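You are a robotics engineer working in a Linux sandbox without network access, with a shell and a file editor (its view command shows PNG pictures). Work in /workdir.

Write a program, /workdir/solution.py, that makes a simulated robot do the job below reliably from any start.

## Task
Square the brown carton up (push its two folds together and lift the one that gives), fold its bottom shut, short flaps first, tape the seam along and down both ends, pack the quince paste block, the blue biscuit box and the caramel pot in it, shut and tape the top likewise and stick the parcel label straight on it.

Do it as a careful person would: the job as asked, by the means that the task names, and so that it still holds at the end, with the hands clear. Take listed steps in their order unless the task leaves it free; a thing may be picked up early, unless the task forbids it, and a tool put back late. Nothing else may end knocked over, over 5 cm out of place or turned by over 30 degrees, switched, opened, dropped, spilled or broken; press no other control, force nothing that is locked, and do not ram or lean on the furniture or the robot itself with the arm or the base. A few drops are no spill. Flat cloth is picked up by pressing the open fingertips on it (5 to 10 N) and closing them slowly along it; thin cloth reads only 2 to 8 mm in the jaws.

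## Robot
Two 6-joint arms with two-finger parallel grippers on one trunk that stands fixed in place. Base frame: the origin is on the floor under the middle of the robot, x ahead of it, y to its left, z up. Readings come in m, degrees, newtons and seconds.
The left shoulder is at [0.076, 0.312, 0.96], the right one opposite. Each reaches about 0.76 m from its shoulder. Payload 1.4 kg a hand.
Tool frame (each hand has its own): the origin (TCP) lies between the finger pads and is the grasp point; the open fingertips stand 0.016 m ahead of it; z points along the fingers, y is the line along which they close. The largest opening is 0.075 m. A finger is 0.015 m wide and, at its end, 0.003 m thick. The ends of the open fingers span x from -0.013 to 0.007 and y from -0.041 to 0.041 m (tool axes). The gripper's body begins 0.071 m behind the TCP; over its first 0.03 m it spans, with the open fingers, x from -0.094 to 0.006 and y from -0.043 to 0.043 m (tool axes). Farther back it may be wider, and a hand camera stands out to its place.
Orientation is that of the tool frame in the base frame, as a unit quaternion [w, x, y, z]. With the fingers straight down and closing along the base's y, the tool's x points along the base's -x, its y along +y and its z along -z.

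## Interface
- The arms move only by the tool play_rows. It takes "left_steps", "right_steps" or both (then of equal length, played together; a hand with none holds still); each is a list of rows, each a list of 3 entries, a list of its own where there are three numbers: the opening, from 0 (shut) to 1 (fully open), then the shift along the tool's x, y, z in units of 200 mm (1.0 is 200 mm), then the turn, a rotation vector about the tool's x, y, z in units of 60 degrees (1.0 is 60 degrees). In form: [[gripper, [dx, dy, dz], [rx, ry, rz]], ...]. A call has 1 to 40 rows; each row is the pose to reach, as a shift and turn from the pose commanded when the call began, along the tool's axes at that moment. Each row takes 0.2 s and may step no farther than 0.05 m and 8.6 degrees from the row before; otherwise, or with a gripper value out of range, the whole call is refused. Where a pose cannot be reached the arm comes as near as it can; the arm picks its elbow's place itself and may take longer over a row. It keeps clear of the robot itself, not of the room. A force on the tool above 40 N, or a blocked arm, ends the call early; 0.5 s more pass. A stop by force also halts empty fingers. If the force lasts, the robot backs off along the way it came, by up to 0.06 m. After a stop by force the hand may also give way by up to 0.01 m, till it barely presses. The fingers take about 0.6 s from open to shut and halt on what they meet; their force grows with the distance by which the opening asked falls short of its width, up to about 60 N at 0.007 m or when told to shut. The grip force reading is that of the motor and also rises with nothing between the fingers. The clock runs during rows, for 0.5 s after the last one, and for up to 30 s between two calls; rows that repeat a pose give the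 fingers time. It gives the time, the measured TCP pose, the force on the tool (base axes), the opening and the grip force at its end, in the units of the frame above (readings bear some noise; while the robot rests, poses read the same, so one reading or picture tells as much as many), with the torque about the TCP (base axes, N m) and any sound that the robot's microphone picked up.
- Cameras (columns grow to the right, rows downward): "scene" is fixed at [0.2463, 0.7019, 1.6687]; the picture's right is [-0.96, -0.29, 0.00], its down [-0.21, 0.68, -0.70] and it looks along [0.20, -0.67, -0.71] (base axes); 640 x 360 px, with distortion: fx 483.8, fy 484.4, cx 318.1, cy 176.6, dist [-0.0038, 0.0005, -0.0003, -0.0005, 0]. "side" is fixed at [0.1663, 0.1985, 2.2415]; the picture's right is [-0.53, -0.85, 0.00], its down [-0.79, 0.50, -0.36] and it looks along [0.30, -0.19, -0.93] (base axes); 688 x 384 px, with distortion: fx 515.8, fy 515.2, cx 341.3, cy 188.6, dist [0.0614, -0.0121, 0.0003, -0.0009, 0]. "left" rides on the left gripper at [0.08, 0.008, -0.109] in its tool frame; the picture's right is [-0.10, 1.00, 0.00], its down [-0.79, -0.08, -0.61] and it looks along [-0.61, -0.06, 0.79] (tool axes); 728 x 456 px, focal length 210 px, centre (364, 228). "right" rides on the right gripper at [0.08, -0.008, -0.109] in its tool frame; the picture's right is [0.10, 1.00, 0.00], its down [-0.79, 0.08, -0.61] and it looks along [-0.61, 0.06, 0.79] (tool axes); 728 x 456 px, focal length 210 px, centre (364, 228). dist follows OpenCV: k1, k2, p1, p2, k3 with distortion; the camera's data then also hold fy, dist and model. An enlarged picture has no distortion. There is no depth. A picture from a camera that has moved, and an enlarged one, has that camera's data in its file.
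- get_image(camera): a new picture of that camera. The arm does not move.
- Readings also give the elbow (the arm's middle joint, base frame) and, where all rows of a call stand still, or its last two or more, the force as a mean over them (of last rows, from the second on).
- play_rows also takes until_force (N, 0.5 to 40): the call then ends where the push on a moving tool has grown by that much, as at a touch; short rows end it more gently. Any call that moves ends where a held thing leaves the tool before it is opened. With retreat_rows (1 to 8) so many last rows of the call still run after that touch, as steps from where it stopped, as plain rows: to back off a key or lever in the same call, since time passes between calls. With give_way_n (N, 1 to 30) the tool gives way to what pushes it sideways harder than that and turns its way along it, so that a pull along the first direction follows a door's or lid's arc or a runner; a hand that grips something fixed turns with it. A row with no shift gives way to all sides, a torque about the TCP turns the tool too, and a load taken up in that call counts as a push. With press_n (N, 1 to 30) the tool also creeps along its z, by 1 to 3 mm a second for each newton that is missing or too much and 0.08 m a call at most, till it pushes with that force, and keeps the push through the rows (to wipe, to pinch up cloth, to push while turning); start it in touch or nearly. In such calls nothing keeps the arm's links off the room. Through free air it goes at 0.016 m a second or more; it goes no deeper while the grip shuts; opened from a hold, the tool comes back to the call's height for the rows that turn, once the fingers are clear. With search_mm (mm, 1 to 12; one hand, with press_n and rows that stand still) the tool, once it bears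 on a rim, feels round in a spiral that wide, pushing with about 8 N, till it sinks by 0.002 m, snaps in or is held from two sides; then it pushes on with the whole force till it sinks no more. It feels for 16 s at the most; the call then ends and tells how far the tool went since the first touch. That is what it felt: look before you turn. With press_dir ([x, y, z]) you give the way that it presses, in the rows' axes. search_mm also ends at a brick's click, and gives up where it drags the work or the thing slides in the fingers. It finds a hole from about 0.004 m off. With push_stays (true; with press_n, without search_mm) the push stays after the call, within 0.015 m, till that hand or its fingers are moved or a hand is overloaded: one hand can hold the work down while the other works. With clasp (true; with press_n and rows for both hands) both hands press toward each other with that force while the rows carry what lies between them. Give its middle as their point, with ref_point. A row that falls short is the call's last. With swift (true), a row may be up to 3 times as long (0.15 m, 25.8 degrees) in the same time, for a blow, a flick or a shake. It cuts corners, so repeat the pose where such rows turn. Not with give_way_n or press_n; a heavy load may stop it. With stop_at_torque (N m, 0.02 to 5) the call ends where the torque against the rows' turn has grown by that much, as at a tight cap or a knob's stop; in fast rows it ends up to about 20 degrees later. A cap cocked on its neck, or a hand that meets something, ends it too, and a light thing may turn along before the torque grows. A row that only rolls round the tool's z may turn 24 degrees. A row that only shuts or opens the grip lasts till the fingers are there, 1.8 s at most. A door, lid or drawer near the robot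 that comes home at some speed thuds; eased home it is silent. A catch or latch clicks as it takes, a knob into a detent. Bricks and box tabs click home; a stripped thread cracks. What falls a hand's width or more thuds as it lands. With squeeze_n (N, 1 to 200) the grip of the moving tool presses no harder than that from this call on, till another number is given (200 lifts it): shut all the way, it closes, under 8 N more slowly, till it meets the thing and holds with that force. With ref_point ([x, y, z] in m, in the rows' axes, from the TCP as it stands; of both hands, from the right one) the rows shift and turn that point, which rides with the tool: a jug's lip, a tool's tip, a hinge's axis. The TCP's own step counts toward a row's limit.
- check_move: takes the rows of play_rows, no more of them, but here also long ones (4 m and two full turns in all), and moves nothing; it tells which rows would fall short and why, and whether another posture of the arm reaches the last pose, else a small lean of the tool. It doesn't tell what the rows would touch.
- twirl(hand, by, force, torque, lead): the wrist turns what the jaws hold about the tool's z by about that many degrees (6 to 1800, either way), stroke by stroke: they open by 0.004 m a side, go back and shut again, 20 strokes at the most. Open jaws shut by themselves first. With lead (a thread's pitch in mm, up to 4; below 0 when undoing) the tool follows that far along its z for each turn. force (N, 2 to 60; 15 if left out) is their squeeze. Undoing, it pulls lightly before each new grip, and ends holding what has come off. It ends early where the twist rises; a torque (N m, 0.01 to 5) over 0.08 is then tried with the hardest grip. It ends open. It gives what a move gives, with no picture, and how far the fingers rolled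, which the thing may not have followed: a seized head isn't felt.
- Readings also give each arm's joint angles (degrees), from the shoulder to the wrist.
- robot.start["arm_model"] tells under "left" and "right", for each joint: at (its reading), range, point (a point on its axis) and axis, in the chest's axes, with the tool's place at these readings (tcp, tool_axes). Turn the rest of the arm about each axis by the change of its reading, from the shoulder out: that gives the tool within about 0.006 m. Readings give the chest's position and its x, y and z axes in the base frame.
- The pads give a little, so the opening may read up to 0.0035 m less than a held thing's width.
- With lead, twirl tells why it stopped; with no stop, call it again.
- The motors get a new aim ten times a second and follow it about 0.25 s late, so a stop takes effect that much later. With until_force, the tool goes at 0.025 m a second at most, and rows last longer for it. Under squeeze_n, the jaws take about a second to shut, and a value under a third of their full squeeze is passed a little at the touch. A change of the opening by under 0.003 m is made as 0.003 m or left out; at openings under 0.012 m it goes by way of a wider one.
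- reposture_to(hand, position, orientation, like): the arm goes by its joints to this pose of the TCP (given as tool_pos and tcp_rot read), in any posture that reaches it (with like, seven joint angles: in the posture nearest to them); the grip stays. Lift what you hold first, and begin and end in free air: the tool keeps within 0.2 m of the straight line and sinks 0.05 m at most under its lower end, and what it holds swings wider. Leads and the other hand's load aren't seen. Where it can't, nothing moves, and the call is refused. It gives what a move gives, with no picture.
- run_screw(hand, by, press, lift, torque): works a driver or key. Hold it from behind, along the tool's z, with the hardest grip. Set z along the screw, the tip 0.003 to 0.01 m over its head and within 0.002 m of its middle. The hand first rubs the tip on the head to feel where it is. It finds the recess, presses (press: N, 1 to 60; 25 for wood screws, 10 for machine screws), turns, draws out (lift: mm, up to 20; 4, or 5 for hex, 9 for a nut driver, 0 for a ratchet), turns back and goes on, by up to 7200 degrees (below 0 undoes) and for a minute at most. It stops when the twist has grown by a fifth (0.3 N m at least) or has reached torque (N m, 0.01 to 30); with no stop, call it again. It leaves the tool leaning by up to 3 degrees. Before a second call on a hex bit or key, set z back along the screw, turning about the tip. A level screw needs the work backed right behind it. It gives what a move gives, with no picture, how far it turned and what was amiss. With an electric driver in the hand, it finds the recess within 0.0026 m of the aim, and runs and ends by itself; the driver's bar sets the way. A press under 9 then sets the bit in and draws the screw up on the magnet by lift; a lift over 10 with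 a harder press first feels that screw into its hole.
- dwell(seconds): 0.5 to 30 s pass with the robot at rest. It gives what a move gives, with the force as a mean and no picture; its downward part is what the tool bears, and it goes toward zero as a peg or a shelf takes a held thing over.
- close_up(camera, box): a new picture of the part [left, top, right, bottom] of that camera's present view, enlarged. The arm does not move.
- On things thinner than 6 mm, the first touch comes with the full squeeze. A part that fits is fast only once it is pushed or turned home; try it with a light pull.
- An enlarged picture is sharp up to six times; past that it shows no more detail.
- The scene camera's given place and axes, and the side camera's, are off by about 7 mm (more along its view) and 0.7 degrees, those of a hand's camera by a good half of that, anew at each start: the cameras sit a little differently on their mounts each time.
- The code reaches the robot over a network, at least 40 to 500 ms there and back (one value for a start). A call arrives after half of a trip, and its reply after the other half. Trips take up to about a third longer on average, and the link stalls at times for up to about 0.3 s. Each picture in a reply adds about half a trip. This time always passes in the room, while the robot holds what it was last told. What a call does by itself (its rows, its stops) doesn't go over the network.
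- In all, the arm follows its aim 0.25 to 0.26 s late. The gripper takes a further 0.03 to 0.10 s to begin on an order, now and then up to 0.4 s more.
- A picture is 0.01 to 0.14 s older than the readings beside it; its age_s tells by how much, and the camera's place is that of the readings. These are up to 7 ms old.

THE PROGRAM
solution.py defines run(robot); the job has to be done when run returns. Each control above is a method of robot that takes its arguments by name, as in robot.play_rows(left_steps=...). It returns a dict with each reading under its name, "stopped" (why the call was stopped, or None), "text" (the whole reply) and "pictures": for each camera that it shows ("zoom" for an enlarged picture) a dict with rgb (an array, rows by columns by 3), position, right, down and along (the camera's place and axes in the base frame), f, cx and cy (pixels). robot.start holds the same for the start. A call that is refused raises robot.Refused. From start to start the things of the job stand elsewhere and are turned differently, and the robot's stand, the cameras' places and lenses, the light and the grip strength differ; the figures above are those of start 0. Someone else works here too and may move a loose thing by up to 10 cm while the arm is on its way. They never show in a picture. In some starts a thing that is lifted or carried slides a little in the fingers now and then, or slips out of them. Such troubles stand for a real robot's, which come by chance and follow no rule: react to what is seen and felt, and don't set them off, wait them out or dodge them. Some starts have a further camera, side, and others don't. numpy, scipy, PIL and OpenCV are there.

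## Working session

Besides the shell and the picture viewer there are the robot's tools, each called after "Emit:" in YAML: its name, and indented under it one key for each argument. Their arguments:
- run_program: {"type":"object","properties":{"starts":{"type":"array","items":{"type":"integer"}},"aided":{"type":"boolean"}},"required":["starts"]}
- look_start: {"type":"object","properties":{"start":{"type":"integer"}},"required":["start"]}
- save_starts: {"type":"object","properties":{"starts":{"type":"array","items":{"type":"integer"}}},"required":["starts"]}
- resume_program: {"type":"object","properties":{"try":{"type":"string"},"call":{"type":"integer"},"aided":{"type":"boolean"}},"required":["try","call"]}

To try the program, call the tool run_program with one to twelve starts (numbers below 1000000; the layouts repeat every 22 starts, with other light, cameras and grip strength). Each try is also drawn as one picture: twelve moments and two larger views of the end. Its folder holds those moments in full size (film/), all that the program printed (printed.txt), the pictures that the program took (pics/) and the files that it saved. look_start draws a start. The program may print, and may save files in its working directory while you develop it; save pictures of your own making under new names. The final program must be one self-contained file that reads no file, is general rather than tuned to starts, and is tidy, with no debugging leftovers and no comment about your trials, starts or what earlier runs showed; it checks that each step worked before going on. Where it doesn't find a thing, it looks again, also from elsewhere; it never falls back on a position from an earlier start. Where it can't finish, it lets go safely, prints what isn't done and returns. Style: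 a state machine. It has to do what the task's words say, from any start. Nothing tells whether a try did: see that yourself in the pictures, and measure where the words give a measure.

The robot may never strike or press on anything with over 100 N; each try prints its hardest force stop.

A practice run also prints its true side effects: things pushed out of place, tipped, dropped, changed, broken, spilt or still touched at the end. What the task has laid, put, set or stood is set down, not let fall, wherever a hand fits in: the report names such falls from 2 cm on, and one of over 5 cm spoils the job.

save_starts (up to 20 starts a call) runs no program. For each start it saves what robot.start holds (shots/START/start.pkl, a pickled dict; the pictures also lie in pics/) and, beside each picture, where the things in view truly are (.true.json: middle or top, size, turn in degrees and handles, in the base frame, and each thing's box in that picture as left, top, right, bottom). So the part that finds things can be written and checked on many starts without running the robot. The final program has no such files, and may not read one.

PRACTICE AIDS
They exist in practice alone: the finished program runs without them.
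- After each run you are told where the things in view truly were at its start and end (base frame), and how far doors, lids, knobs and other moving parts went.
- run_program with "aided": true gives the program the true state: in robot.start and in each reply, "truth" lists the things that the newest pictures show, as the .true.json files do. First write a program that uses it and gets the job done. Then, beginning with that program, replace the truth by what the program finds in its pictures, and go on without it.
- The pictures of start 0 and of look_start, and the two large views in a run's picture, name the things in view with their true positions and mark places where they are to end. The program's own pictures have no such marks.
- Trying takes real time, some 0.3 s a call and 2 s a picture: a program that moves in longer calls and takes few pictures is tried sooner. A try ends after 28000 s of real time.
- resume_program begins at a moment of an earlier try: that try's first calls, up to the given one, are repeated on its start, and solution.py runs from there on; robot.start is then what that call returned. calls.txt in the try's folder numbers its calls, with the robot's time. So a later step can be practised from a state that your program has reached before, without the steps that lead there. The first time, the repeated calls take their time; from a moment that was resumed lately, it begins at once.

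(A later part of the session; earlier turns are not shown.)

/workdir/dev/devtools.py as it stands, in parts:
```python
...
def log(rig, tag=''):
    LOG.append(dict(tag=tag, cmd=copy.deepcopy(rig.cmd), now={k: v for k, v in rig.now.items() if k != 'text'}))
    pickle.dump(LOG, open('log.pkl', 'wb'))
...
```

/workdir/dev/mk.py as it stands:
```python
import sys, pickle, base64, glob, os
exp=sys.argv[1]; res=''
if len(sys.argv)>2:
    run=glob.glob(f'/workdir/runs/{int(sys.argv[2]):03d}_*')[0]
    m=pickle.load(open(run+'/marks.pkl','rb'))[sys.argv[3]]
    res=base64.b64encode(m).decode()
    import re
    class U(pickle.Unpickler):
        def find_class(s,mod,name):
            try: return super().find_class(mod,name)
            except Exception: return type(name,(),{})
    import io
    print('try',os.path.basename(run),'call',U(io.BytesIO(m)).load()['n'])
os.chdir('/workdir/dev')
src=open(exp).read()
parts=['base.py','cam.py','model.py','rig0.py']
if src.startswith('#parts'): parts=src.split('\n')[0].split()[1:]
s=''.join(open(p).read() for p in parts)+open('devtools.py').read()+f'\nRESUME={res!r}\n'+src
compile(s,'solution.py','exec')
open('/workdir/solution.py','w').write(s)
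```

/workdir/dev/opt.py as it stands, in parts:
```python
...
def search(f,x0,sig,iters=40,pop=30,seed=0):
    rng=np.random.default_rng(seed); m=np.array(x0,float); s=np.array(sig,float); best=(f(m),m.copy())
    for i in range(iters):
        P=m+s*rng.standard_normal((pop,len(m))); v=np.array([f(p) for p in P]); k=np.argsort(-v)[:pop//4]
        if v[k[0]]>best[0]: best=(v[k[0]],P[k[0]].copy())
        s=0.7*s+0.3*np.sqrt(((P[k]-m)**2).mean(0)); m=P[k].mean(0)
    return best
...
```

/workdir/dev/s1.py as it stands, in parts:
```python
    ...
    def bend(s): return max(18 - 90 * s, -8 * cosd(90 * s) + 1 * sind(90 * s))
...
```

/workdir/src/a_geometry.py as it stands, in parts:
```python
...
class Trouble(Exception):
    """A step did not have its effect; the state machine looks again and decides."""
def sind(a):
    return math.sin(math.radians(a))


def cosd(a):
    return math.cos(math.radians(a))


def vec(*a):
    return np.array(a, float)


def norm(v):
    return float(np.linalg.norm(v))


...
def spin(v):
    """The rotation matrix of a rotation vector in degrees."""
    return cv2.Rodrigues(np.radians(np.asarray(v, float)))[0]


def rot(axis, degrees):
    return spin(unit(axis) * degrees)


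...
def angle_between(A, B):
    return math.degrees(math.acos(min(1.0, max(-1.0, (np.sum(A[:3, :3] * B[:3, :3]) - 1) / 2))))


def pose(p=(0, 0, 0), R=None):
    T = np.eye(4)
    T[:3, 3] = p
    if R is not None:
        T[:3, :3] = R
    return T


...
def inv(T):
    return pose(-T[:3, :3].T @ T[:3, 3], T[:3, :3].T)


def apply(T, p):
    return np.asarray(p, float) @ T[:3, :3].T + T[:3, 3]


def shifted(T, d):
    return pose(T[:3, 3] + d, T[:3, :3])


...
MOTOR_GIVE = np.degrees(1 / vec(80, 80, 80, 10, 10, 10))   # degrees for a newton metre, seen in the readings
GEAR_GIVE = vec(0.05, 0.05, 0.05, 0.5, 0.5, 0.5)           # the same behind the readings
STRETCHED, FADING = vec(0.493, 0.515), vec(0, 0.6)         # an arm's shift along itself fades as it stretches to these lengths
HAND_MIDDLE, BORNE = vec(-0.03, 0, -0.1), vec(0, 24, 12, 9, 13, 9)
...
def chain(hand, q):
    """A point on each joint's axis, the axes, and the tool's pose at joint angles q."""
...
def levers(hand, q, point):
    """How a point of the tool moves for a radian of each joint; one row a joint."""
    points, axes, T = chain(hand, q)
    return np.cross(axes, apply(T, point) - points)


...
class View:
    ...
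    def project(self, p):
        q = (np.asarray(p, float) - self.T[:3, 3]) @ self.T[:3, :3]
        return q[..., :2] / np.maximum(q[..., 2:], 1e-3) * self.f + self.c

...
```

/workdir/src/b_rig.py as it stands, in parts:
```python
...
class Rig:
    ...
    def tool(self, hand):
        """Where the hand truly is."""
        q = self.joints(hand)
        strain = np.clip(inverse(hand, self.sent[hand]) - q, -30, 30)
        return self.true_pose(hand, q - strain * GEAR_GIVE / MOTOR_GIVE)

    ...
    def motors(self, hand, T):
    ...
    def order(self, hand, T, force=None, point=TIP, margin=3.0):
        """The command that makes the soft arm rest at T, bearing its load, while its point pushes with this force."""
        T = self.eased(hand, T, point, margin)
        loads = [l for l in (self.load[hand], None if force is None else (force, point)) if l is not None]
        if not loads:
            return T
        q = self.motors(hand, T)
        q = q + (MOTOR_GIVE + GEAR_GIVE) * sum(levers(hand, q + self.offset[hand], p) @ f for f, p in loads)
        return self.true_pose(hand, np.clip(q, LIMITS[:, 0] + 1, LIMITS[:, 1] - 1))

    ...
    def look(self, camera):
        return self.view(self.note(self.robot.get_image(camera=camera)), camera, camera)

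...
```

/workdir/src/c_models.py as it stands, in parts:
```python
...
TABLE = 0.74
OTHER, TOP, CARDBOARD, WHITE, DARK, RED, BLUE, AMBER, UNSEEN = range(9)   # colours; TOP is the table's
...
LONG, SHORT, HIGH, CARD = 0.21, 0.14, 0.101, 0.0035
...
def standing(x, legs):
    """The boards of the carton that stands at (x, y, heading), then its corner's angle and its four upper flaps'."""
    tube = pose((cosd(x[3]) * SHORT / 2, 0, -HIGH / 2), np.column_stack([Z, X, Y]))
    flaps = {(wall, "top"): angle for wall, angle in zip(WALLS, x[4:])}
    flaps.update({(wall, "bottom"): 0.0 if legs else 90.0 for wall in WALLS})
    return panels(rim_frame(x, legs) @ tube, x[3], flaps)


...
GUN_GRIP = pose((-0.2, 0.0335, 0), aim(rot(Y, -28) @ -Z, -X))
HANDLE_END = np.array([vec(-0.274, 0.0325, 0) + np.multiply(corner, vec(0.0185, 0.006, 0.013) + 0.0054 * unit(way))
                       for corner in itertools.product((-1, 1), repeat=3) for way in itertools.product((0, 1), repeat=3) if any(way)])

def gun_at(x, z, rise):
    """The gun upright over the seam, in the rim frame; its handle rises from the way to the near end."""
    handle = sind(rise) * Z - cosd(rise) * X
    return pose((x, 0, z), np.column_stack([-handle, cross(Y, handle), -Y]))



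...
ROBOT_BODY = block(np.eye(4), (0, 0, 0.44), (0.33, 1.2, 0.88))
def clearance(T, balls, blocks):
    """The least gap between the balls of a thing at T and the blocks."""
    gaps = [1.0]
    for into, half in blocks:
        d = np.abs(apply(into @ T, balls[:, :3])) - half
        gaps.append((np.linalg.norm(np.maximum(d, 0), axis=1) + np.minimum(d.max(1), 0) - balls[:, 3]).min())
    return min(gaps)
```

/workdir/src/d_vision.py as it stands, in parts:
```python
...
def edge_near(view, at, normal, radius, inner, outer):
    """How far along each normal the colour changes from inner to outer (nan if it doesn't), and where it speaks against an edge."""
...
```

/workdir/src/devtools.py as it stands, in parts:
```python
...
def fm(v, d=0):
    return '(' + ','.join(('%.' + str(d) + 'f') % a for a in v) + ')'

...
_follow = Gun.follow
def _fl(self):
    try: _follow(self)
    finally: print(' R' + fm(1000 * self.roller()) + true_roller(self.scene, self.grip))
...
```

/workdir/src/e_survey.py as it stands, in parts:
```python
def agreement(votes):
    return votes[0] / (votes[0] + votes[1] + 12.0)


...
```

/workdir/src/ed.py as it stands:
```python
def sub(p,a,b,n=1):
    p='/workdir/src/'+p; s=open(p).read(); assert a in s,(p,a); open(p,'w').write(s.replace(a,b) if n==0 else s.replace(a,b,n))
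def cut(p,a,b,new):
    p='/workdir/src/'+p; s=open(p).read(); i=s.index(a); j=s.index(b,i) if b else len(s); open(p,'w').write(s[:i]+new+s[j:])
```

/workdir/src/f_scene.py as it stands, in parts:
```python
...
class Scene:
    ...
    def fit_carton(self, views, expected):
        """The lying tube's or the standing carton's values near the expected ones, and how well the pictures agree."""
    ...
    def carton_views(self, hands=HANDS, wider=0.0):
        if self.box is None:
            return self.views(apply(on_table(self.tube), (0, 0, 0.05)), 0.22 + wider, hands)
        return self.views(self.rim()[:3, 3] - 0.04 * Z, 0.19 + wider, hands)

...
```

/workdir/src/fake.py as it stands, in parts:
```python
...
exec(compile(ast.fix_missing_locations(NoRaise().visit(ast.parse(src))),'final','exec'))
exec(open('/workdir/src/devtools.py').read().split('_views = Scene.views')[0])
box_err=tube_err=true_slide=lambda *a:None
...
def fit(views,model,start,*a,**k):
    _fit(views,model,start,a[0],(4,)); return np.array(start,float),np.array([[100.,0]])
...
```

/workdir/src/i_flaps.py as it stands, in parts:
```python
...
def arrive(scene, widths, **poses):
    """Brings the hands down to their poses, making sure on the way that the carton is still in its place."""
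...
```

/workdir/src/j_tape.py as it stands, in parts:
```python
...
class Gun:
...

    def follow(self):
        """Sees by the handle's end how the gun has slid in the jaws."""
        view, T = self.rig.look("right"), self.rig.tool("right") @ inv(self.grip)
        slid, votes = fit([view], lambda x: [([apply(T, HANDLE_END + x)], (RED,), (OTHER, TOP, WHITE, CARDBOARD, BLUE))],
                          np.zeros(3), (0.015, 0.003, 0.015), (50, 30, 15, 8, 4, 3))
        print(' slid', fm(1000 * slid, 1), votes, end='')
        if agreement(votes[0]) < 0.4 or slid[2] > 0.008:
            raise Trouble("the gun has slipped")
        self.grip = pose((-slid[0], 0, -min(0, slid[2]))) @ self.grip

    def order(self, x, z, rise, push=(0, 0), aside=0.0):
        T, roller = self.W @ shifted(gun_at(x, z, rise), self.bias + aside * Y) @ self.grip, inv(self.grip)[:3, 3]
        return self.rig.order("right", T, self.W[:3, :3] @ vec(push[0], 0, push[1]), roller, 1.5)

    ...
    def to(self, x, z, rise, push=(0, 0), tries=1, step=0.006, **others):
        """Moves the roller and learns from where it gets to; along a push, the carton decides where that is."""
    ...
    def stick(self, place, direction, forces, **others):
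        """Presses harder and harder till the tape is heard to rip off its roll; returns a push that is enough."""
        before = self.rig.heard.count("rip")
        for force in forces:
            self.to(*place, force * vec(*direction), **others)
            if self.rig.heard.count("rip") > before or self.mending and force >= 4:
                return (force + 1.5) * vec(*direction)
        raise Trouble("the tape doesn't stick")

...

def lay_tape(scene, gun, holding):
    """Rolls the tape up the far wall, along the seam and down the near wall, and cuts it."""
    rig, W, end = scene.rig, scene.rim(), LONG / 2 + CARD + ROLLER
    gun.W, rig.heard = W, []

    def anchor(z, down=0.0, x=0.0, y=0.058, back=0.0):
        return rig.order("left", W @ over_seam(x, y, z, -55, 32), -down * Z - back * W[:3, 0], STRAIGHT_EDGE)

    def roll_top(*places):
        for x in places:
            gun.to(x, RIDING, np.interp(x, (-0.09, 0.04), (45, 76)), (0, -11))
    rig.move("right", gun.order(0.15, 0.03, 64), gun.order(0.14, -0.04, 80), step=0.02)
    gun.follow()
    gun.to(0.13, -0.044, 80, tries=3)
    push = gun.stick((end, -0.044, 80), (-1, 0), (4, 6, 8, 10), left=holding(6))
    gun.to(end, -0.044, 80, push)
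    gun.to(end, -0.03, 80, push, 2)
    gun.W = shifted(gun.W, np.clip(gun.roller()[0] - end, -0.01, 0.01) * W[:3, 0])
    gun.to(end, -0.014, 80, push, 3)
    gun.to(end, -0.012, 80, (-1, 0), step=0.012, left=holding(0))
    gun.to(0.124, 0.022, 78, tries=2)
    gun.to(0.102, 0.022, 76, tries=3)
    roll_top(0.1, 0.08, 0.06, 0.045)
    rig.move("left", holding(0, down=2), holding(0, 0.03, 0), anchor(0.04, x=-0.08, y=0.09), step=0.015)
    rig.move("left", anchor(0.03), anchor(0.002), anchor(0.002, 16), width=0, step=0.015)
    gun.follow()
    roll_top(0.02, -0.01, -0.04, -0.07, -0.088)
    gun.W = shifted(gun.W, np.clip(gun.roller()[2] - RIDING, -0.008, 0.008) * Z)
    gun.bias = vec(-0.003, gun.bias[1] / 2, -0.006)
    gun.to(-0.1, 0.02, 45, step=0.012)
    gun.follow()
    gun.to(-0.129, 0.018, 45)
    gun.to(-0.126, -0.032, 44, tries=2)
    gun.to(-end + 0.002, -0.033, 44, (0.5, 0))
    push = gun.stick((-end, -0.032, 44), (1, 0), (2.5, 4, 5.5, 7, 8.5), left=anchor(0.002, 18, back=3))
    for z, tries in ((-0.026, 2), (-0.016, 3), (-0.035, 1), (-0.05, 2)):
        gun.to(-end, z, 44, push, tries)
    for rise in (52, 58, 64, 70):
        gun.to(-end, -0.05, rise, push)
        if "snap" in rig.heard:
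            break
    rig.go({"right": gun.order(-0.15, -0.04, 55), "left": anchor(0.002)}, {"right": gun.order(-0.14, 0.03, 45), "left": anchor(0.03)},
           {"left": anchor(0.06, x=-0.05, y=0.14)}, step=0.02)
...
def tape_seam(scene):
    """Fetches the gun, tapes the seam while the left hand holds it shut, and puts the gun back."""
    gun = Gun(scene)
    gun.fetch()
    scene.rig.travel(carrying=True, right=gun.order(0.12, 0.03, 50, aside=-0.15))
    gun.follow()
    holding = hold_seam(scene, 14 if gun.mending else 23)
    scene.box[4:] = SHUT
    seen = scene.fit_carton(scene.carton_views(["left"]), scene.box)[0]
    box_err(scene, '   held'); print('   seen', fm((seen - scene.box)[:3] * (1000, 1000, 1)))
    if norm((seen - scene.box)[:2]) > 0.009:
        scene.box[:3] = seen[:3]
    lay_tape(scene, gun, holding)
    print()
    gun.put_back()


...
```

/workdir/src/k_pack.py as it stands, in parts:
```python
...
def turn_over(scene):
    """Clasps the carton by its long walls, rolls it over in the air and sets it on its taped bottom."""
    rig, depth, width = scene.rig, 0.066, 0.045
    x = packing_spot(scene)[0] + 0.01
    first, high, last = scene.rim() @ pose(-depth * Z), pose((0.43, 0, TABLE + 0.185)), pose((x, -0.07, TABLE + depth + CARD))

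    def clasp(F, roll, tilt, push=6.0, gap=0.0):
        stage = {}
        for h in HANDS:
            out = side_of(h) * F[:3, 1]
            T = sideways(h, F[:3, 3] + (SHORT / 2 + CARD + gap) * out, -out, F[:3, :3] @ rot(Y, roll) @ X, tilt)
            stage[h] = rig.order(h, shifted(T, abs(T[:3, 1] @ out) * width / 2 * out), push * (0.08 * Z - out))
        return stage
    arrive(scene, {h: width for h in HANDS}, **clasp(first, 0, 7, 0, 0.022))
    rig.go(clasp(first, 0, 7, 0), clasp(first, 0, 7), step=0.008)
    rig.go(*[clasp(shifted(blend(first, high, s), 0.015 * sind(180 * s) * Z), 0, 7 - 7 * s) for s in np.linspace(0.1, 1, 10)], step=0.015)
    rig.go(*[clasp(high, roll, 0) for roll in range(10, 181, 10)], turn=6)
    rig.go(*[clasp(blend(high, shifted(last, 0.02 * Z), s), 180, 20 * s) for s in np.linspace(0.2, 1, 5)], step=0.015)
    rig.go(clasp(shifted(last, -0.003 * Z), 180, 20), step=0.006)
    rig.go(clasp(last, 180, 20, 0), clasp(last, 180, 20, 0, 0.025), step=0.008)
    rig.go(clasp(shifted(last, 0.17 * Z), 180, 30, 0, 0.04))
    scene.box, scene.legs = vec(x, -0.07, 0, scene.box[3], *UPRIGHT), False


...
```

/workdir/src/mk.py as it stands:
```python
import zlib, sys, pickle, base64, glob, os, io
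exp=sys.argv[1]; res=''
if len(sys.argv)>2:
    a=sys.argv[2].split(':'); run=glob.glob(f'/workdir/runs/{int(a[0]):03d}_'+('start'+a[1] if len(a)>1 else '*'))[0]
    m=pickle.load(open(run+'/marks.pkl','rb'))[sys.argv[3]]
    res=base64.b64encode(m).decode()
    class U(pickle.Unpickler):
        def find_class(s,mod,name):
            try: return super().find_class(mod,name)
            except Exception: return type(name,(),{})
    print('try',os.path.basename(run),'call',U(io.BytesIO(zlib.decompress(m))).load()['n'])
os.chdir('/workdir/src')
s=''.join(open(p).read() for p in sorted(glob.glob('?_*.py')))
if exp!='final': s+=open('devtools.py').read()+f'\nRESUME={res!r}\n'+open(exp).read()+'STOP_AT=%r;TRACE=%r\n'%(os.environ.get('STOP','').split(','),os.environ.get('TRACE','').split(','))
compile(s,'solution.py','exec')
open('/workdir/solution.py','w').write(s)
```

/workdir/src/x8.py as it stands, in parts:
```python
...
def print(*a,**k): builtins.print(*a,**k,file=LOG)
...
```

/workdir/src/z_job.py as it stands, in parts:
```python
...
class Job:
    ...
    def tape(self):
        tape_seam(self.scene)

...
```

View /tmp/m.png

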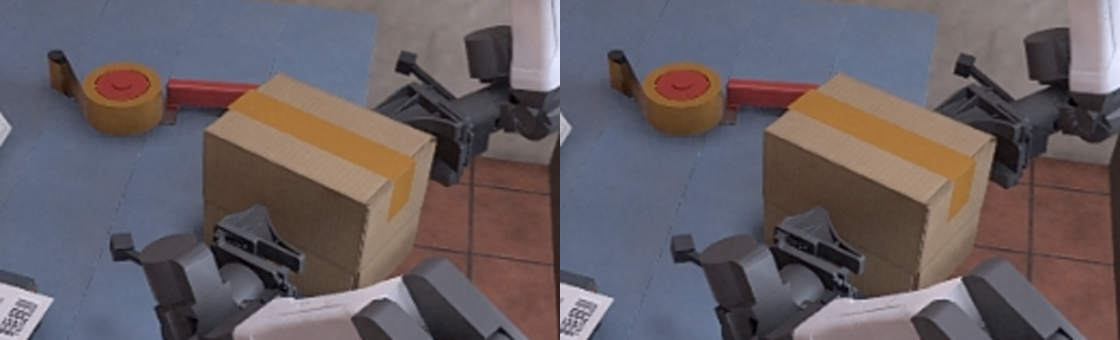

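```bash
cd /workdir/src && cp -r /workdir/src /workdir/src_095 && PYTHONPATH=. python3 - <<'E'
from ed import *
sub('c_models.py','''

def gun_at(x, z, rise):''','''ROLL_RIM = np.array([(-0.109 - 0.055 * cosd(a), 0.058 + 0.055 * sind(a), -0.032) for a in np.linspace(68, 88, 9)])


def gun_at(x, z, rise):''')
cut('j_tape.py','    def follow(self):','    def order(self, x, z','''    def follow(self, *axes):
        """Sees how the gun has slid and swung in the jaws and, along the given axes, where the shut carton stands."""
        view, T = self.rig.look("right"), self.rig.tool("right") @ inv(self.grip)
        slid, votes = fit([view], lambda x: [([apply(T, HANDLE_END + x)], (RED,), (OTHER, TOP, WHITE, CARDBOARD, BLUE))],
                          np.zeros(3), (0.015, 0.003, 0.015), (50, 30, 15, 8, 4, 3))
        rim, beyond = (view.project(apply(T, ROLL_RIM + (slid[0], 0, z))) for z in (0, -0.001))
        scale = np.linalg.norm(beyond - rim, axis=1)
        roll = -0.001 * edge_near(view, rim, (beyond - rim) / scale[:, None], 10, (AMBER,), (OTHER, TOP, WHITE, DARK, CARDBOARD))[0] / scale
        roller = 1.6 * (np.nanmedian(roll) if np.isfinite(roll).sum() > 5 else 0) - 0.9 * slid[2]
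        grip = inv(pose((slid[0], 0, roller), rot(Y, math.degrees((roller - slid[2]) / HANDLE_END[:, 0].mean())))) @ self.grip
        print(' slid', fm(1000 * slid, 1), np.isfinite(roll).sum(), '%.1f a%.0f' % (1000 * roller, angle_between(grip, GUN_GRIP)), votes, end='')
        if agreement(votes[0]) > 0.4:
            self.grip = grip
        if self.grip is not grip or angle_between(grip, GUN_GRIP) > 14:
            raise Trouble("the gun has slipped")
        if axes:
            boards = [apply(inv(self.scene.rim()), board) for board in standing(self.scene.box, self.scene.legs)]
            x, votes = fit([view], lambda x: [(list(apply(self.W @ pose(x[:3], spin(x[3:])), boards)), (CARDBOARD,), (TOP, WHITE))],
                           np.zeros(6), (0.015, 0.015, 0.008, 1.5, 1.5, 4), (20, 12, 6, 3, 3))
            off = apply(pose(x[:3], spin(x[3:])), self.roller()) - self.roller()
            print(' box', fm(1000 * off), votes, end='')
            self.W = self.W @ pose(np.clip(off, -0.025, 0.025) * sum(axes))

''')
sub('j_tape.py','''    gun.follow()
    gun.to(0.13,''','''    gun.follow(X, Y, Z)
    gun.to(0.13,''')
sub('j_tape.py','''    gun.follow()
    roll_top(0.02''','''    gun.follow(Y)
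    roll_top(0.02''')
sub('j_tape.py','''    gun.follow()
    gun.to(-0.129''','''    gun.follow(Y)
    gun.to(-0.129''')
sub('j_tape.py','''    gun.to(-end + 0.002, -0.033, 44, (0.5, 0))
''','')
sub('j_tape.py','(2.5, 4, 5.5, 7, 8.5)','(0.8, 2.5, 4, 5.5, 7)')
sub('j_tape.py','return (force + 1.5) * vec(*direction)','return max(4, force + 1.5) * vec(*direction)')
cut('j_tape.py','    seen = scene.fit_carton(scene.carton_views(["left"])','    lay_tape(scene, gun, holding)','')
sub('k_pack.py','''    first, high, last = scene.rim() @ pose(-depth * Z), pose((0.43, 0, TABLE + 0.185)), pose((x, -0.07, TABLE + depth + CARD))
''','')
sub('k_pack.py','''        return stage
    arrive(scene, {h: width''','''        return stage

    def cramped(along):
        wrist = chain("right", rig.motors("right", clasp(scene.rim() @ pose((along, 0, -depth)), 0, 7, 0, 0.022)["right"]))[0][3]
        return clearance(pose(wrist), vec((0, 0, 0, 0.042)), [ROBOT_BODY]) < 0
    along = next(itertools.filterfalse(cramped, (0, 0.007, 0.014, 0.021)), 0.028)
    first, high, last = scene.rim() @ pose((along, 0, -depth)), pose((0.43, 0, TABLE + 0.185)), pose((x - along, -0.07, TABLE + depth + CARD))
    arrive(scene, {h: width''')
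sub('devtools.py','''def _fl(self):
    try: _follow(self)''','''def _fl(self, *a):
    try: _follow(self, *a)''')
E
cat fake.py | head -50; grep -n "anchor\|def " h_square.py l_label.py | head -40
```

```text
"""Runs the final program without physics or checks, to catch Python errors and unreachable poses."""
import ast,glob,sys,pickle,zlib,time
src=''.join(open(p).read() for p in sorted(glob.glob('/workdir/src/?_*.py')))
class NoRaise(ast.NodeTransformer):
    def visit_Raise(s,n): return ast.copy_location(ast.Pass(),n)
exec(compile(ast.fix_missing_locations(NoRaise().visit(ast.parse(src))),'final','exec'))
exec(open('/workdir/src/devtools.py').read().split('_views = Scene.views')[0])
box_err=tube_err=true_slide=lambda *a:None
import json
N=int(sys.argv[1]) if len(sys.argv)>1 else 13
S0=pickle.load(open(f'/workdir/shots/{N}/start.pkl','rb'))
th={}
for f in glob.glob(f'/workdir/shots/{N%22}/pics/*.true.json')+glob.glob(f'/workdir/shots/{N%22+22}/pics/*.true.json'):
    for t in json.load(open(f))['things']: th.setdefault(t['name'],t)
class Fake:
    class Refused(Exception): pass
    def __init__(s):
        s.start=dict(S0,text=''); s.T={h:forward(h,np.delete(S0[h+'_joint angles'],2)) for h in HANDS}; s.w={h:.075 for h in HANDS}; s.n=0; s.t=0
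    def reply(s,**k):
        s.n+=1; r=dict(text='heard: rip',stopped=None,t=s.t,**k)
        for h in HANDS: r.update({h+'_joint angles':np.insert(inverse(h,s.T[h]),2,0),h+'_tool_pos':s.T[h][:3,3],h+'_opening':s.w[h],h+'_wrist_force':np.zeros(3)})
        return r
    def play_rows(s,**k):
        for h in HANDS:
            if h+'_steps' in k:
                w,d,r=k[h+'_steps'][-1]; s.T[h]=s.T[h]@pose(vec(*d)*.2,spin(vec(*r)*60)); s.w[h]=w*.075; n=len(k[h+'_steps'])
        s.t+=.2*n+.5; return s.reply()
    def reposture_to(s,hand,like,**k): s.T[hand]=forward(hand,np.delete(like,2)); return s.reply()
    def dwell(s,seconds): s.t+=seconds; return s.reply()
    def get_image(s,camera): return s.reply(pictures={camera:S0['pictures'][camera]})
    def close_up(s,camera,box): return s.reply(pictures={'zoom':S0['pictures'][camera]})
_fit=fit
def fit(views,model,start,*a,**k):
    _fit(views,model,start,a[0],(4,)); return np.array(start,float),np.array([[100.,0]])
def survey(s,postures):
    s.overview=s.rig.look('scene'); s.places={n:true_place(th,n) for n in GOODS+(LABEL,)}; s.places[GUN]=vec(.52,-.5,0)
    f=true_place(th,FLAT); s.tube=vec(f[0],f[1],wrap(f[2],180),2); s.edges=np.float32([[[.3,-.8]],[[.9,-.8]],[[.9,.45]],[[.3,.45]]])
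Scene.survey=survey
_t=taped; taped=lambda *a:_t(*a) or True
_l=label_on_top; label_on_top=lambda *a:(_l(*a) or True if 'labelled' in J.done or J.tries['label',len(J.done)] else None)
import io,contextlib
out=io.StringIO(); R=Fake(); J=Job(R); t0=time.time()
with contextlib.redirect_stdout(out): J.work(); J.let_go()
print([k[0] for k in J.tries if k[0]!='inspect'],R.n,'calls, t %.0f, cpu %.0f'%(R.t,time.time()-t0),out.getvalue()[-60:])
h_square.py:6:def drag_flat(scene):
h_square.py:11:    def hands(x, up=0.0, force=None):
h_square.py:22:def square_up(scene):
h_square.py:28:    def leaning(degrees):
h_square.py:31:    def corner(a):
h_square.py:34:    def notch(a, width, behind):
h_square.py:38:    def pushing(a, width, ahead, down):
h_square.py:41:    def held_fold():
h_square.py:44:    def reached(width):
h_square.py:49:    def beside(gap, up):
h_square.py:52:    def lifting(push, up, down=-0.5):
h_square.py:56:    def apart():
h_square.py:100:    def pressing(a, down, ahead=0.0):
h_square.py:109:def stand_up(scene):
h_square.py:117:    def hand(s, clear, approach):
l_label.py:10:def label_pinch(swing, pitch, camera):
l_label.py:15:def on_feeder(scene):
l_label.py:20:def label_grasp(scene, W):
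l_label.py:35:def on_label(scene, hand, x, y, z, force=0.0):
l_label.py:40:def stick_label(scene):
l_label.py:46:    def holding(frame, x, z, pitch=pitch):
l_label.py:49:    def pressing(z, force=0.0, aside=0.0):
l_label.py:75:def smooth_label(scene):
l_label.py:84:def label_on_top(scene, views):
```

```bash
cd /workdir/src && PYTHONPATH=. python3 - <<'E'
from ed import *
sub('b_rig.py','''        q = q + (MOTOR_GIVE + GEAR_GIVE) * sum(levers(hand, q + self.offset[hand], p) @ f for f, p in loads)
''','''        bend = (MOTOR_GIVE + GEAR_GIVE) * sum(levers(hand, q + self.offset[hand], p) @ f for f, p in loads)
        q = q + bend / max(1, abs(bend[1:4].sum()) / MOST_BEND)
''')
sub('a_geometry.py','''STRETCHED, FADING''','''MOST_BEND = 38                                             # a hand that is held farther off its command counts as blocked
STRETCHED, FADING''')
E
sed 's/^import io,contextlib/B={}\n_o=Rig.order\ndef o(s,h,T,force=None,point=TIP,margin=3.):\n    R=_o(s,h,T,force,point,margin); E=s.eased(h,T,point,margin); k=sys._getframe(1).f_code.co_name; B[k]=np.maximum(B.get(k,0),(angle_between(R,E),1000*norm((R-E)[:3,3]))); return R\nRig.order=o\nimport io,contextlib/' fake.py > /tmp/f2.py; echo 'print({k:fm(v) for k,v in B.items()})' >> /tmp/f2.py; python3 /tmp/f2.py 13
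```

```text
['survey', 'clear', 'drag', 'square', 'stand', 'first_flaps', 'second_flap', 'tape', 'turn', 'place', 'flare', 'pack', 'pack', 'pack', 'spread', 'first_flaps', 'second_flap', 'tape', 'label', 'smooth'] 434 calls, t 725, cpu 12 m (0,0,0) 0.89
   label (0.0,0.0,0.0) 0.89
The job is done.

{'hands': '(12,65)', 'lifting': '(15,73)', 'pushing': '(8,56)', 'pressing': '(21,131)', 'folding': '(7,39)', 'astride': '(13,62)', 'merit': '(14,72)', 'fold_second_long_flap': '(14,72)', 'fetch': '(7,37)', 'order': '(19,53)', 'holding': '(33,187)', 'anchor': '(37,208)', 'put_back': '(7,37)', 'clasp': '(5,26)', 'bending': '(8,33)', 'on_label': '(13,82)'}
```

```bash
cd /workdir/runs; python3 - <<'E'
import re,glob,collections
c=collections.Counter()
for f in sorted(glob.glob('08[9]*/log.txt')+glob.glob('09[05]*/log.txt')):
    for m in re.finditer(r'MARK tape(\d+).*?(?=MARK|\Z)',open(f).read(),re.S):
        s=m.group(0); a=re.search(r' 120,-12\([^)]*\)(\d+)',s); b=re.search(r' -126,-32\([^)]*\)(\d+)',s); e=re.findall(r' -120,-50\([^)]*\)(\d+)',s)
        if a and b and e: c[int(a[1]),int(b[1])-int(a[1]),int(e[-1])-int(b[1]),s.count('snap')]+=1
print(sorted(c.items()))
E
cd ../src; python3 mk.py x8.py
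```

```text
[((1, 8, 4, 2), 1), ((2, 9, 4, 1), 1), ((2, 10, 3, 1), 1), ((3, 8, 4, 1), 1), ((3, 9, 2, 1), 1), ((3, 9, 4, 1), 3), ((3, 9, 5, 2), 1), ((3, 10, 3, 1), 2), ((3, 10, 3, 2), 1), ((3, 10, 4, 1), 7), ((3, 10, 5, 2), 1), ((3, 10, 6, 3), 1), ((4, 10, 3, 1), 1), ((4, 10, 4, 1), 1)]
```

```bash
cd /workdir/src && PYTHONPATH=. python3 - <<'E'
from ed import *
sub('j_tape.py','''    gun.to(end, -0.044, 80, push)
    gun.to(end, -0.03, 80, push, 2)
    gun.W = shifted(gun.W, np.clip(gun.roller()[0] - end, -0.01, 0.01) * W[:3, 0])
    gun.to(end, -0.014, 80, push, 3)
''','''    for harder in (1, 1.3):
        for z, tries in ((-0.044, 2), (-0.03, 2), (-0.014, 3)):
            gun.to(end, z, 80, harder * push, tries)
        if gun.mending or rig.heard.count("rip") > 2:
            break
''')
E
python3 fake.py 13 | cut -c1-300; python3 mk.py x8.py
```

```text
['survey', 'clear', 'drag', 'square', 'stand', 'first_flaps', 'second_flap', 'tape', 'turn', 'place', 'flare', 'pack', 'pack', 'pack', 'spread', 'first_flaps', 'second_flap', 'tape', 'label', 'smooth'] 436 calls, t 726, cpu 11 m (0,0,0) 0.89
   label (0.0,0.0,0.0) 0.89
The job is done.
```

Emit:
run_program:
  starts: [52,53,56,58,25,26,29,32,35,40,42,46]
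  aided: true

```text
start 52: the program ran to its end; ended at 1113 s after 640 calls; force stops 0; side effects: none; picture: runs/097_start52/film.png
truly, at the start (base frame, m): brown carton middle [0.541, -0.153, 0.742], turned -90.0 degrees; quince paste block middle [0.768, 0.151, 0.758], turned 88.0 degrees; brown carton inside top [0.496, -0.153, 0.813], turned -90.0 degrees; blue biscuit box middle [0.496, 0.056, 0.761], turned -56.0 degrees; caramel pot middle [0.485, 0.167, 0.764], turned -101.0 degrees; parcel label middle [0.756, -0.034, 0.815], turned -100.0 degrees; brown carton front bottom flap middle [0.454, -0.153, 0.742], turned to 0.0 degrees (shut 90.0, open 0.0); brown carton left bottom flap middle [0.458, -0.118, 0.748], turned to 0.0 degrees (shut 90.0, open 0.0); brown carton back bottom flap middle [0.455, -0.293, 0.751], turned to 0.0 degrees (shut 90.0, open 0.0); brown carton right bottom flap middle [0.459, -0.328, 0.744], turned to -0.0 degrees (shut 90.0, open 0.0); brown carton left wall middle [0.541, -0.118, 0.748], turned to 2.0 degrees (shut 90.0, open 0.0); brown carton back wall middle [0.541, -0.293, 0.751], turned to 178.0 degrees (shut 90.0, open 0.0); brown carton right wall middle [0.542, -0.328, 0.744], turned to 2.0 degrees (shut 90.0, open 0.0); brown carton left top flap middle [0.623, -0.117, 0.748], turned to 0.0 degrees (shut 90.0, open 0.0); brown carton front top flap middle [0.627, -0.152, 0.742], turned to 0.0 degrees (shut 90.0, open 0.0)
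truly, at the end (base frame, m): brown carton middle [0.517, -0.148, 0.792], turned -16.0 degrees; quince paste block middle [0.516, -0.224, 0.806], turned -16.0 degrees; parcel label middle [0.508, -0.194, 0.845], turned -106.0 degrees; brown carton left top flap middle [0.429, -0.198, 0.839], turned to 89.9 degrees (shut 90.0, open 0.0); brown carton back top flap middle [0.488, -0.252, 0.843], turned to 90.2 degrees (shut 90.0, open 0.0); brown carton left wall middle [0.395, -0.188, 0.792], turned to 89.7 degrees (shut 90.0, open 0.0); brown carton back wall middle [0.478, -0.287, 0.792], turned to 90.3 degrees (shut 90.0, open 0.0); brown carton front top flap middle [0.507, -0.183, 0.843], turned to 90.2 degrees (shut 90.0, open 0.0); brown carton right top flap middle [0.566, -0.237, 0.839], turned to 89.9 degrees (shut 90.0, open 0.0); brown carton right wall middle [0.6, -0.247, 0.792], turned to 89.7 degrees (shut 90.0, open 0.0)
truly, parts that move: brown carton front bottom flap turns from 90 (shut) to 0 (open) degrees: 0 at the start, -0.8 to 90.3 on the way, 90 at the end; brown carton left bottom flap turns from 90 (shut) to 0 (open) degrees: 0 at the start, 0 to 117.6 on the way, 89.7 at the end; brown carton back bottom flap turns from 90 (shut) to 0 (open) degrees: 0 at the start, -11.8 to 90.4 on the way, 90 at the end; brown carton right bottom flap turns from 90 (shut) to 0 (open) degrees: -0 at the start, -0 to 117.2 on the way, 89.7 at the end; brown carton left wall turns from 90 (shut) to 0 (open) degrees: 2 at the start, 2 to 135 on the way, 89.7 at the end; brown carton back wall turns from 90 (shut) to 0 (open) degrees: 178 at the start, 45 to 178 on the way, 90.3 at the end; brown carton right wall turns from 90 (shut) to 0 (open) degrees: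 2 at the start, 2 to 135 on the way, 89.7 at the end; brown carton left top flap turns from 90 (shut) to 0 (open) degrees: 0 at the start, -77.3 to 117.5 on the way, 89.9 at the end
survey clear drag square stand first_flaps second_flap tape turn place flare pack pack pack spread first_flaps second_flap tape label smooth
['squared', 'bottom taped', 'flared', 'caramel pot', 'biscuit box', 'quince paste block', 'top taped', 'labelled']

start 53: the program ran to its end; ended at 4323 s after 1575 calls; force stops 0; side effects: gal carton back is still touched; picture: runs/097_start53/film.png
truly, at the start (base frame, m): brown carton middle [0.526, -0.291, 0.742], turned -65.0 degrees; quince paste block middle [0.567, -0.072, 0.758], turned 159.0 degrees; brown carton inside top [0.485, -0.31, 0.813], turned -65.0 degrees; blue biscuit box middle [0.532, 0.201, 0.761], turned -177.0 degrees; caramel pot middle [0.506, 0.053, 0.764], turned 170.0 degrees; parcel label middle [0.722, 0.013, 0.815], turned -65.0 degrees; brown carton left bottom flap middle [0.436, -0.294, 0.748], turned to 0.0 degrees (shut 90.0, open 0.0); brown carton front bottom flap middle [0.448, -0.328, 0.742], turned to 0.0 degrees (shut 90.0, open 0.0); brown carton left wall middle [0.511, -0.259, 0.748], turned to 2.0 degrees (shut 90.0, open 0.0); brown carton left top flap middle [0.585, -0.224, 0.748], turned to 0.0 degrees (shut 90.0, open 0.0); brown carton back bottom flap middle [0.507, -0.454, 0.751], turned to 0.0 degrees (shut 90.0, open 0.0); brown carton front top flap middle [0.604, -0.254, 0.742], turned to 0.0 degrees (shut 90.0, open 0.0); brown carton back wall middle [0.585, -0.418, 0.751], turned to 178.0 degrees (shut 90.0, open 0.0); brown carton right bottom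 flap middle [0.526, -0.484, 0.744], turned to -0.0 degrees (shut 90.0, open 0.0); brown carton right wall middle [0.6, -0.45, 0.744], turned to 2.0 degrees (shut 90.0, open 0.0); brown carton back top flap middle [0.663, -0.381, 0.751], turned to 0.0 degrees (shut 90.0, open 0.0)
truly, at the end (base frame, m): brown carton middle [0.324, -0.028, 0.83], turned 31.0 degrees; quince paste block middle [0.721, 0.26, 0.758], turned -180.0 degrees; brown carton inside top [0.252, -0.04, 0.788], turned 31.0 degrees; blue biscuit box middle [0.54, 0.261, 0.761], turned 180.0 degrees; caramel pot middle [0.431, 0.26, 0.764], turned -70.0 degrees; parcel label middle [0.722, 0.013, 0.815], turned -65.0 degrees; brown carton left top flap middle [0.289, -0.161, 0.892], turned to -0.3 degrees (shut 90.0, open 0.0); brown carton front top flap middle [0.381, -0.091, 0.841], turned to 0.6 degrees (shut 90.0, open 0.0); brown carton left wall middle [0.234, -0.101, 0.881], turned to 87.2 degrees (shut 90.0, open 0.0); brown carton left bottom flap middle [0.22, -0.055, 0.846], turned to 88.6 degrees (shut 90.0, open 0.0); brown carton back top flap middle [0.3, -0.179, 0.762], turned to 0.3 degrees (shut 90.0, open 0.0); brown carton right top flap middle [0.379, -0.106, 0.721], turned to 22.2 degrees (shut 90.0, open 0.0); brown carton front bottom flap middle [0.258, 0.008, 0.807], turned to 51.6 degrees (shut 90.0, open 0.0); brown carton back wall middle [0.242, -0.116, 0.751], turned to 92.8 degrees (shut 90.0, open 0.0)
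truly, parts that move: brown carton left bottom flap turns from 90 (shut) to 0 (open) degrees: 0 at the start, -0.1 to 117.3 on the way, 88.6 at the end; brown carton front bottom flap turns from 90 (shut) to 0 (open) degrees: 0 at the start, -1.1 to 90.3 on the way, 51.6 at the end; brown carton left wall turns from 90 (shut) to 0 (open) degrees: 2 at the start, 2 to 135 on the way, 87.2 at the end; brown carton left top flap turns from 90 (shut) to 0 (open) degrees: 0 at the start, -3.1 to 3.1 on the way, -0.3 at the end; brown carton back bottom flap turns from 90 (shut) to 0 (open) degrees: 0 at the start, -11.9 to 90.3 on the way, 50.9 at the end; brown carton front top flap turns from 90 (shut) to 0 (open) degrees: 0 at the start, -0.5 to 5.7 on the way, 0.6 at the end; brown carton back wall turns from 90 (shut) to 0 (open) degrees: 178 at the start, 45 to 178 on the way, 92.8 at the end; brown carton right bottom flap turns from 90 (shut) to 0 (open) degrees: -0 at the start, -0 to 117 on the way, 88.6 at the end
survey clear drag square stand first_flaps second_flap tape !266[the tape doesn't stick] !298[the carton is not to be seen] !325[the carton is not to be seen] !352[the carton is not to be seen] !379[the carton is not to be seen] !406[the carton is not to be seen] !433[the carton is not to be seen] !460[the carton is not to be seen] !487[the carton is not to be seen] !514[the carton is not to be seen] !541[the carton is not to be seen] !568[the carton is not to be seen] !595[the carton is not to be seen] !622[the carton is not to be seen] !649[the carton is not to be seen] !676[the carton is not to be seen] !703[the carton is not to be seen] !730[the carton is not to be seen] !757[the carton is not to be seen] !784[the carton is not to be seen] !811[the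 carton is not to be seen] !838[the carton is not to be seen] !865[the carton is not to be seen] !892[the carton is not to be seen] !919[the carton is not to be seen] !946[the carton is not to be seen] !973[the carton is not to be seen] !1000[the carton is not to be seen] !1027[the carton is not to be seen] !1054[the carton is not to be seen] !1081[the carton is not to be seen] !1108[the carton is not to be seen] !1135[the carton is not to be seen] !1162[the carton is not to be seen] !1189[the carton is not to be seen] !1216[the carton is not to be seen] !1243[the carton is not to be seen] !1270[the carton is not to be seen] !1297[the carton is not to be seen] !1324[the carton is not to be seen] !1351[the carton is not to be seen] !1378[the carton is not to be seen] !1405[the carton is not to be seen] !1432[the carton is not to be seen] !1459[the carton is not to be seen] !1486[the carton is not to be seen] !1513[the carton is not to be seen] !1540[the carton is not to be seen] !1567[the carton is not to be seen]
['squared']

start 56: the program ran to its end; ended at 1157 s after 632 calls; force stops 0; side effects: none; picture: runs/097_start56/film.png
truly, at the start (base frame, m): brown carton middle [0.411, -0.28, 0.742], turned -92.0 degrees; quince paste block middle [0.375, -0.099, 0.758], turned 145.0 degrees; brown carton inside top [0.367, -0.279, 0.813], turned -92.0 degrees; blue biscuit box middle [0.512, -0.082, 0.761], turned -44.0 degrees; caramel pot middle [0.483, 0.109, 0.764], turned -102.0 degrees; parcel label middle [0.651, -0.144, 0.815], turned -88.0 degrees; brown carton back bottom flap middle [0.32, -0.417, 0.751], turned to 0.0 degrees (shut 90.0, open 0.0); brown carton front bottom flap middle [0.325, -0.277, 0.742], turned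 to 0.0 degrees (shut 90.0, open 0.0); brown carton left bottom flap middle [0.33, -0.242, 0.748], turned to 0.0 degrees (shut 90.0, open 0.0); brown carton back wall middle [0.406, -0.42, 0.751], turned to 178.0 degrees (shut 90.0, open 0.0); brown carton left wall middle [0.413, -0.245, 0.748], turned to 2.0 degrees (shut 90.0, open 0.0); brown carton back top flap middle [0.492, -0.423, 0.751], turned to 0.0 degrees (shut 90.0, open 0.0); brown carton front top flap middle [0.498, -0.283, 0.742], turned to 0.0 degrees (shut 90.0, open 0.0); brown carton left top flap middle [0.495, -0.248, 0.748], turned to 0.0 degrees (shut 90.0, open 0.0); red tape gun middle [0.491, -0.663, 0.769], turned -11.0 degrees
truly, at the end (base frame, m): brown carton middle [0.524, -0.188, 0.792], turned -21.0 degrees; parcel label middle [0.546, -0.2, 0.842], turned 136.0 degrees; brown carton left top flap middle [0.432, -0.229, 0.839], turned to 90.0 degrees (shut 90.0, open 0.0); brown carton back top flap middle [0.485, -0.289, 0.843], turned to 90.3 degrees (shut 90.0, open 0.0); brown carton left wall middle [0.398, -0.217, 0.792], turned to 89.6 degrees (shut 90.0, open 0.0); brown carton front top flap middle [0.511, -0.221, 0.843], turned to 90.3 degrees (shut 90.0, open 0.0); brown carton back wall middle [0.472, -0.322, 0.792], turned to 90.4 degrees (shut 90.0, open 0.0); brown carton right top flap middle [0.564, -0.281, 0.839], turned to 90.0 degrees (shut 90.0, open 0.0); brown carton right wall middle [0.598, -0.294, 0.792], turned to 89.6 degrees (shut 90.0, open 0.0)
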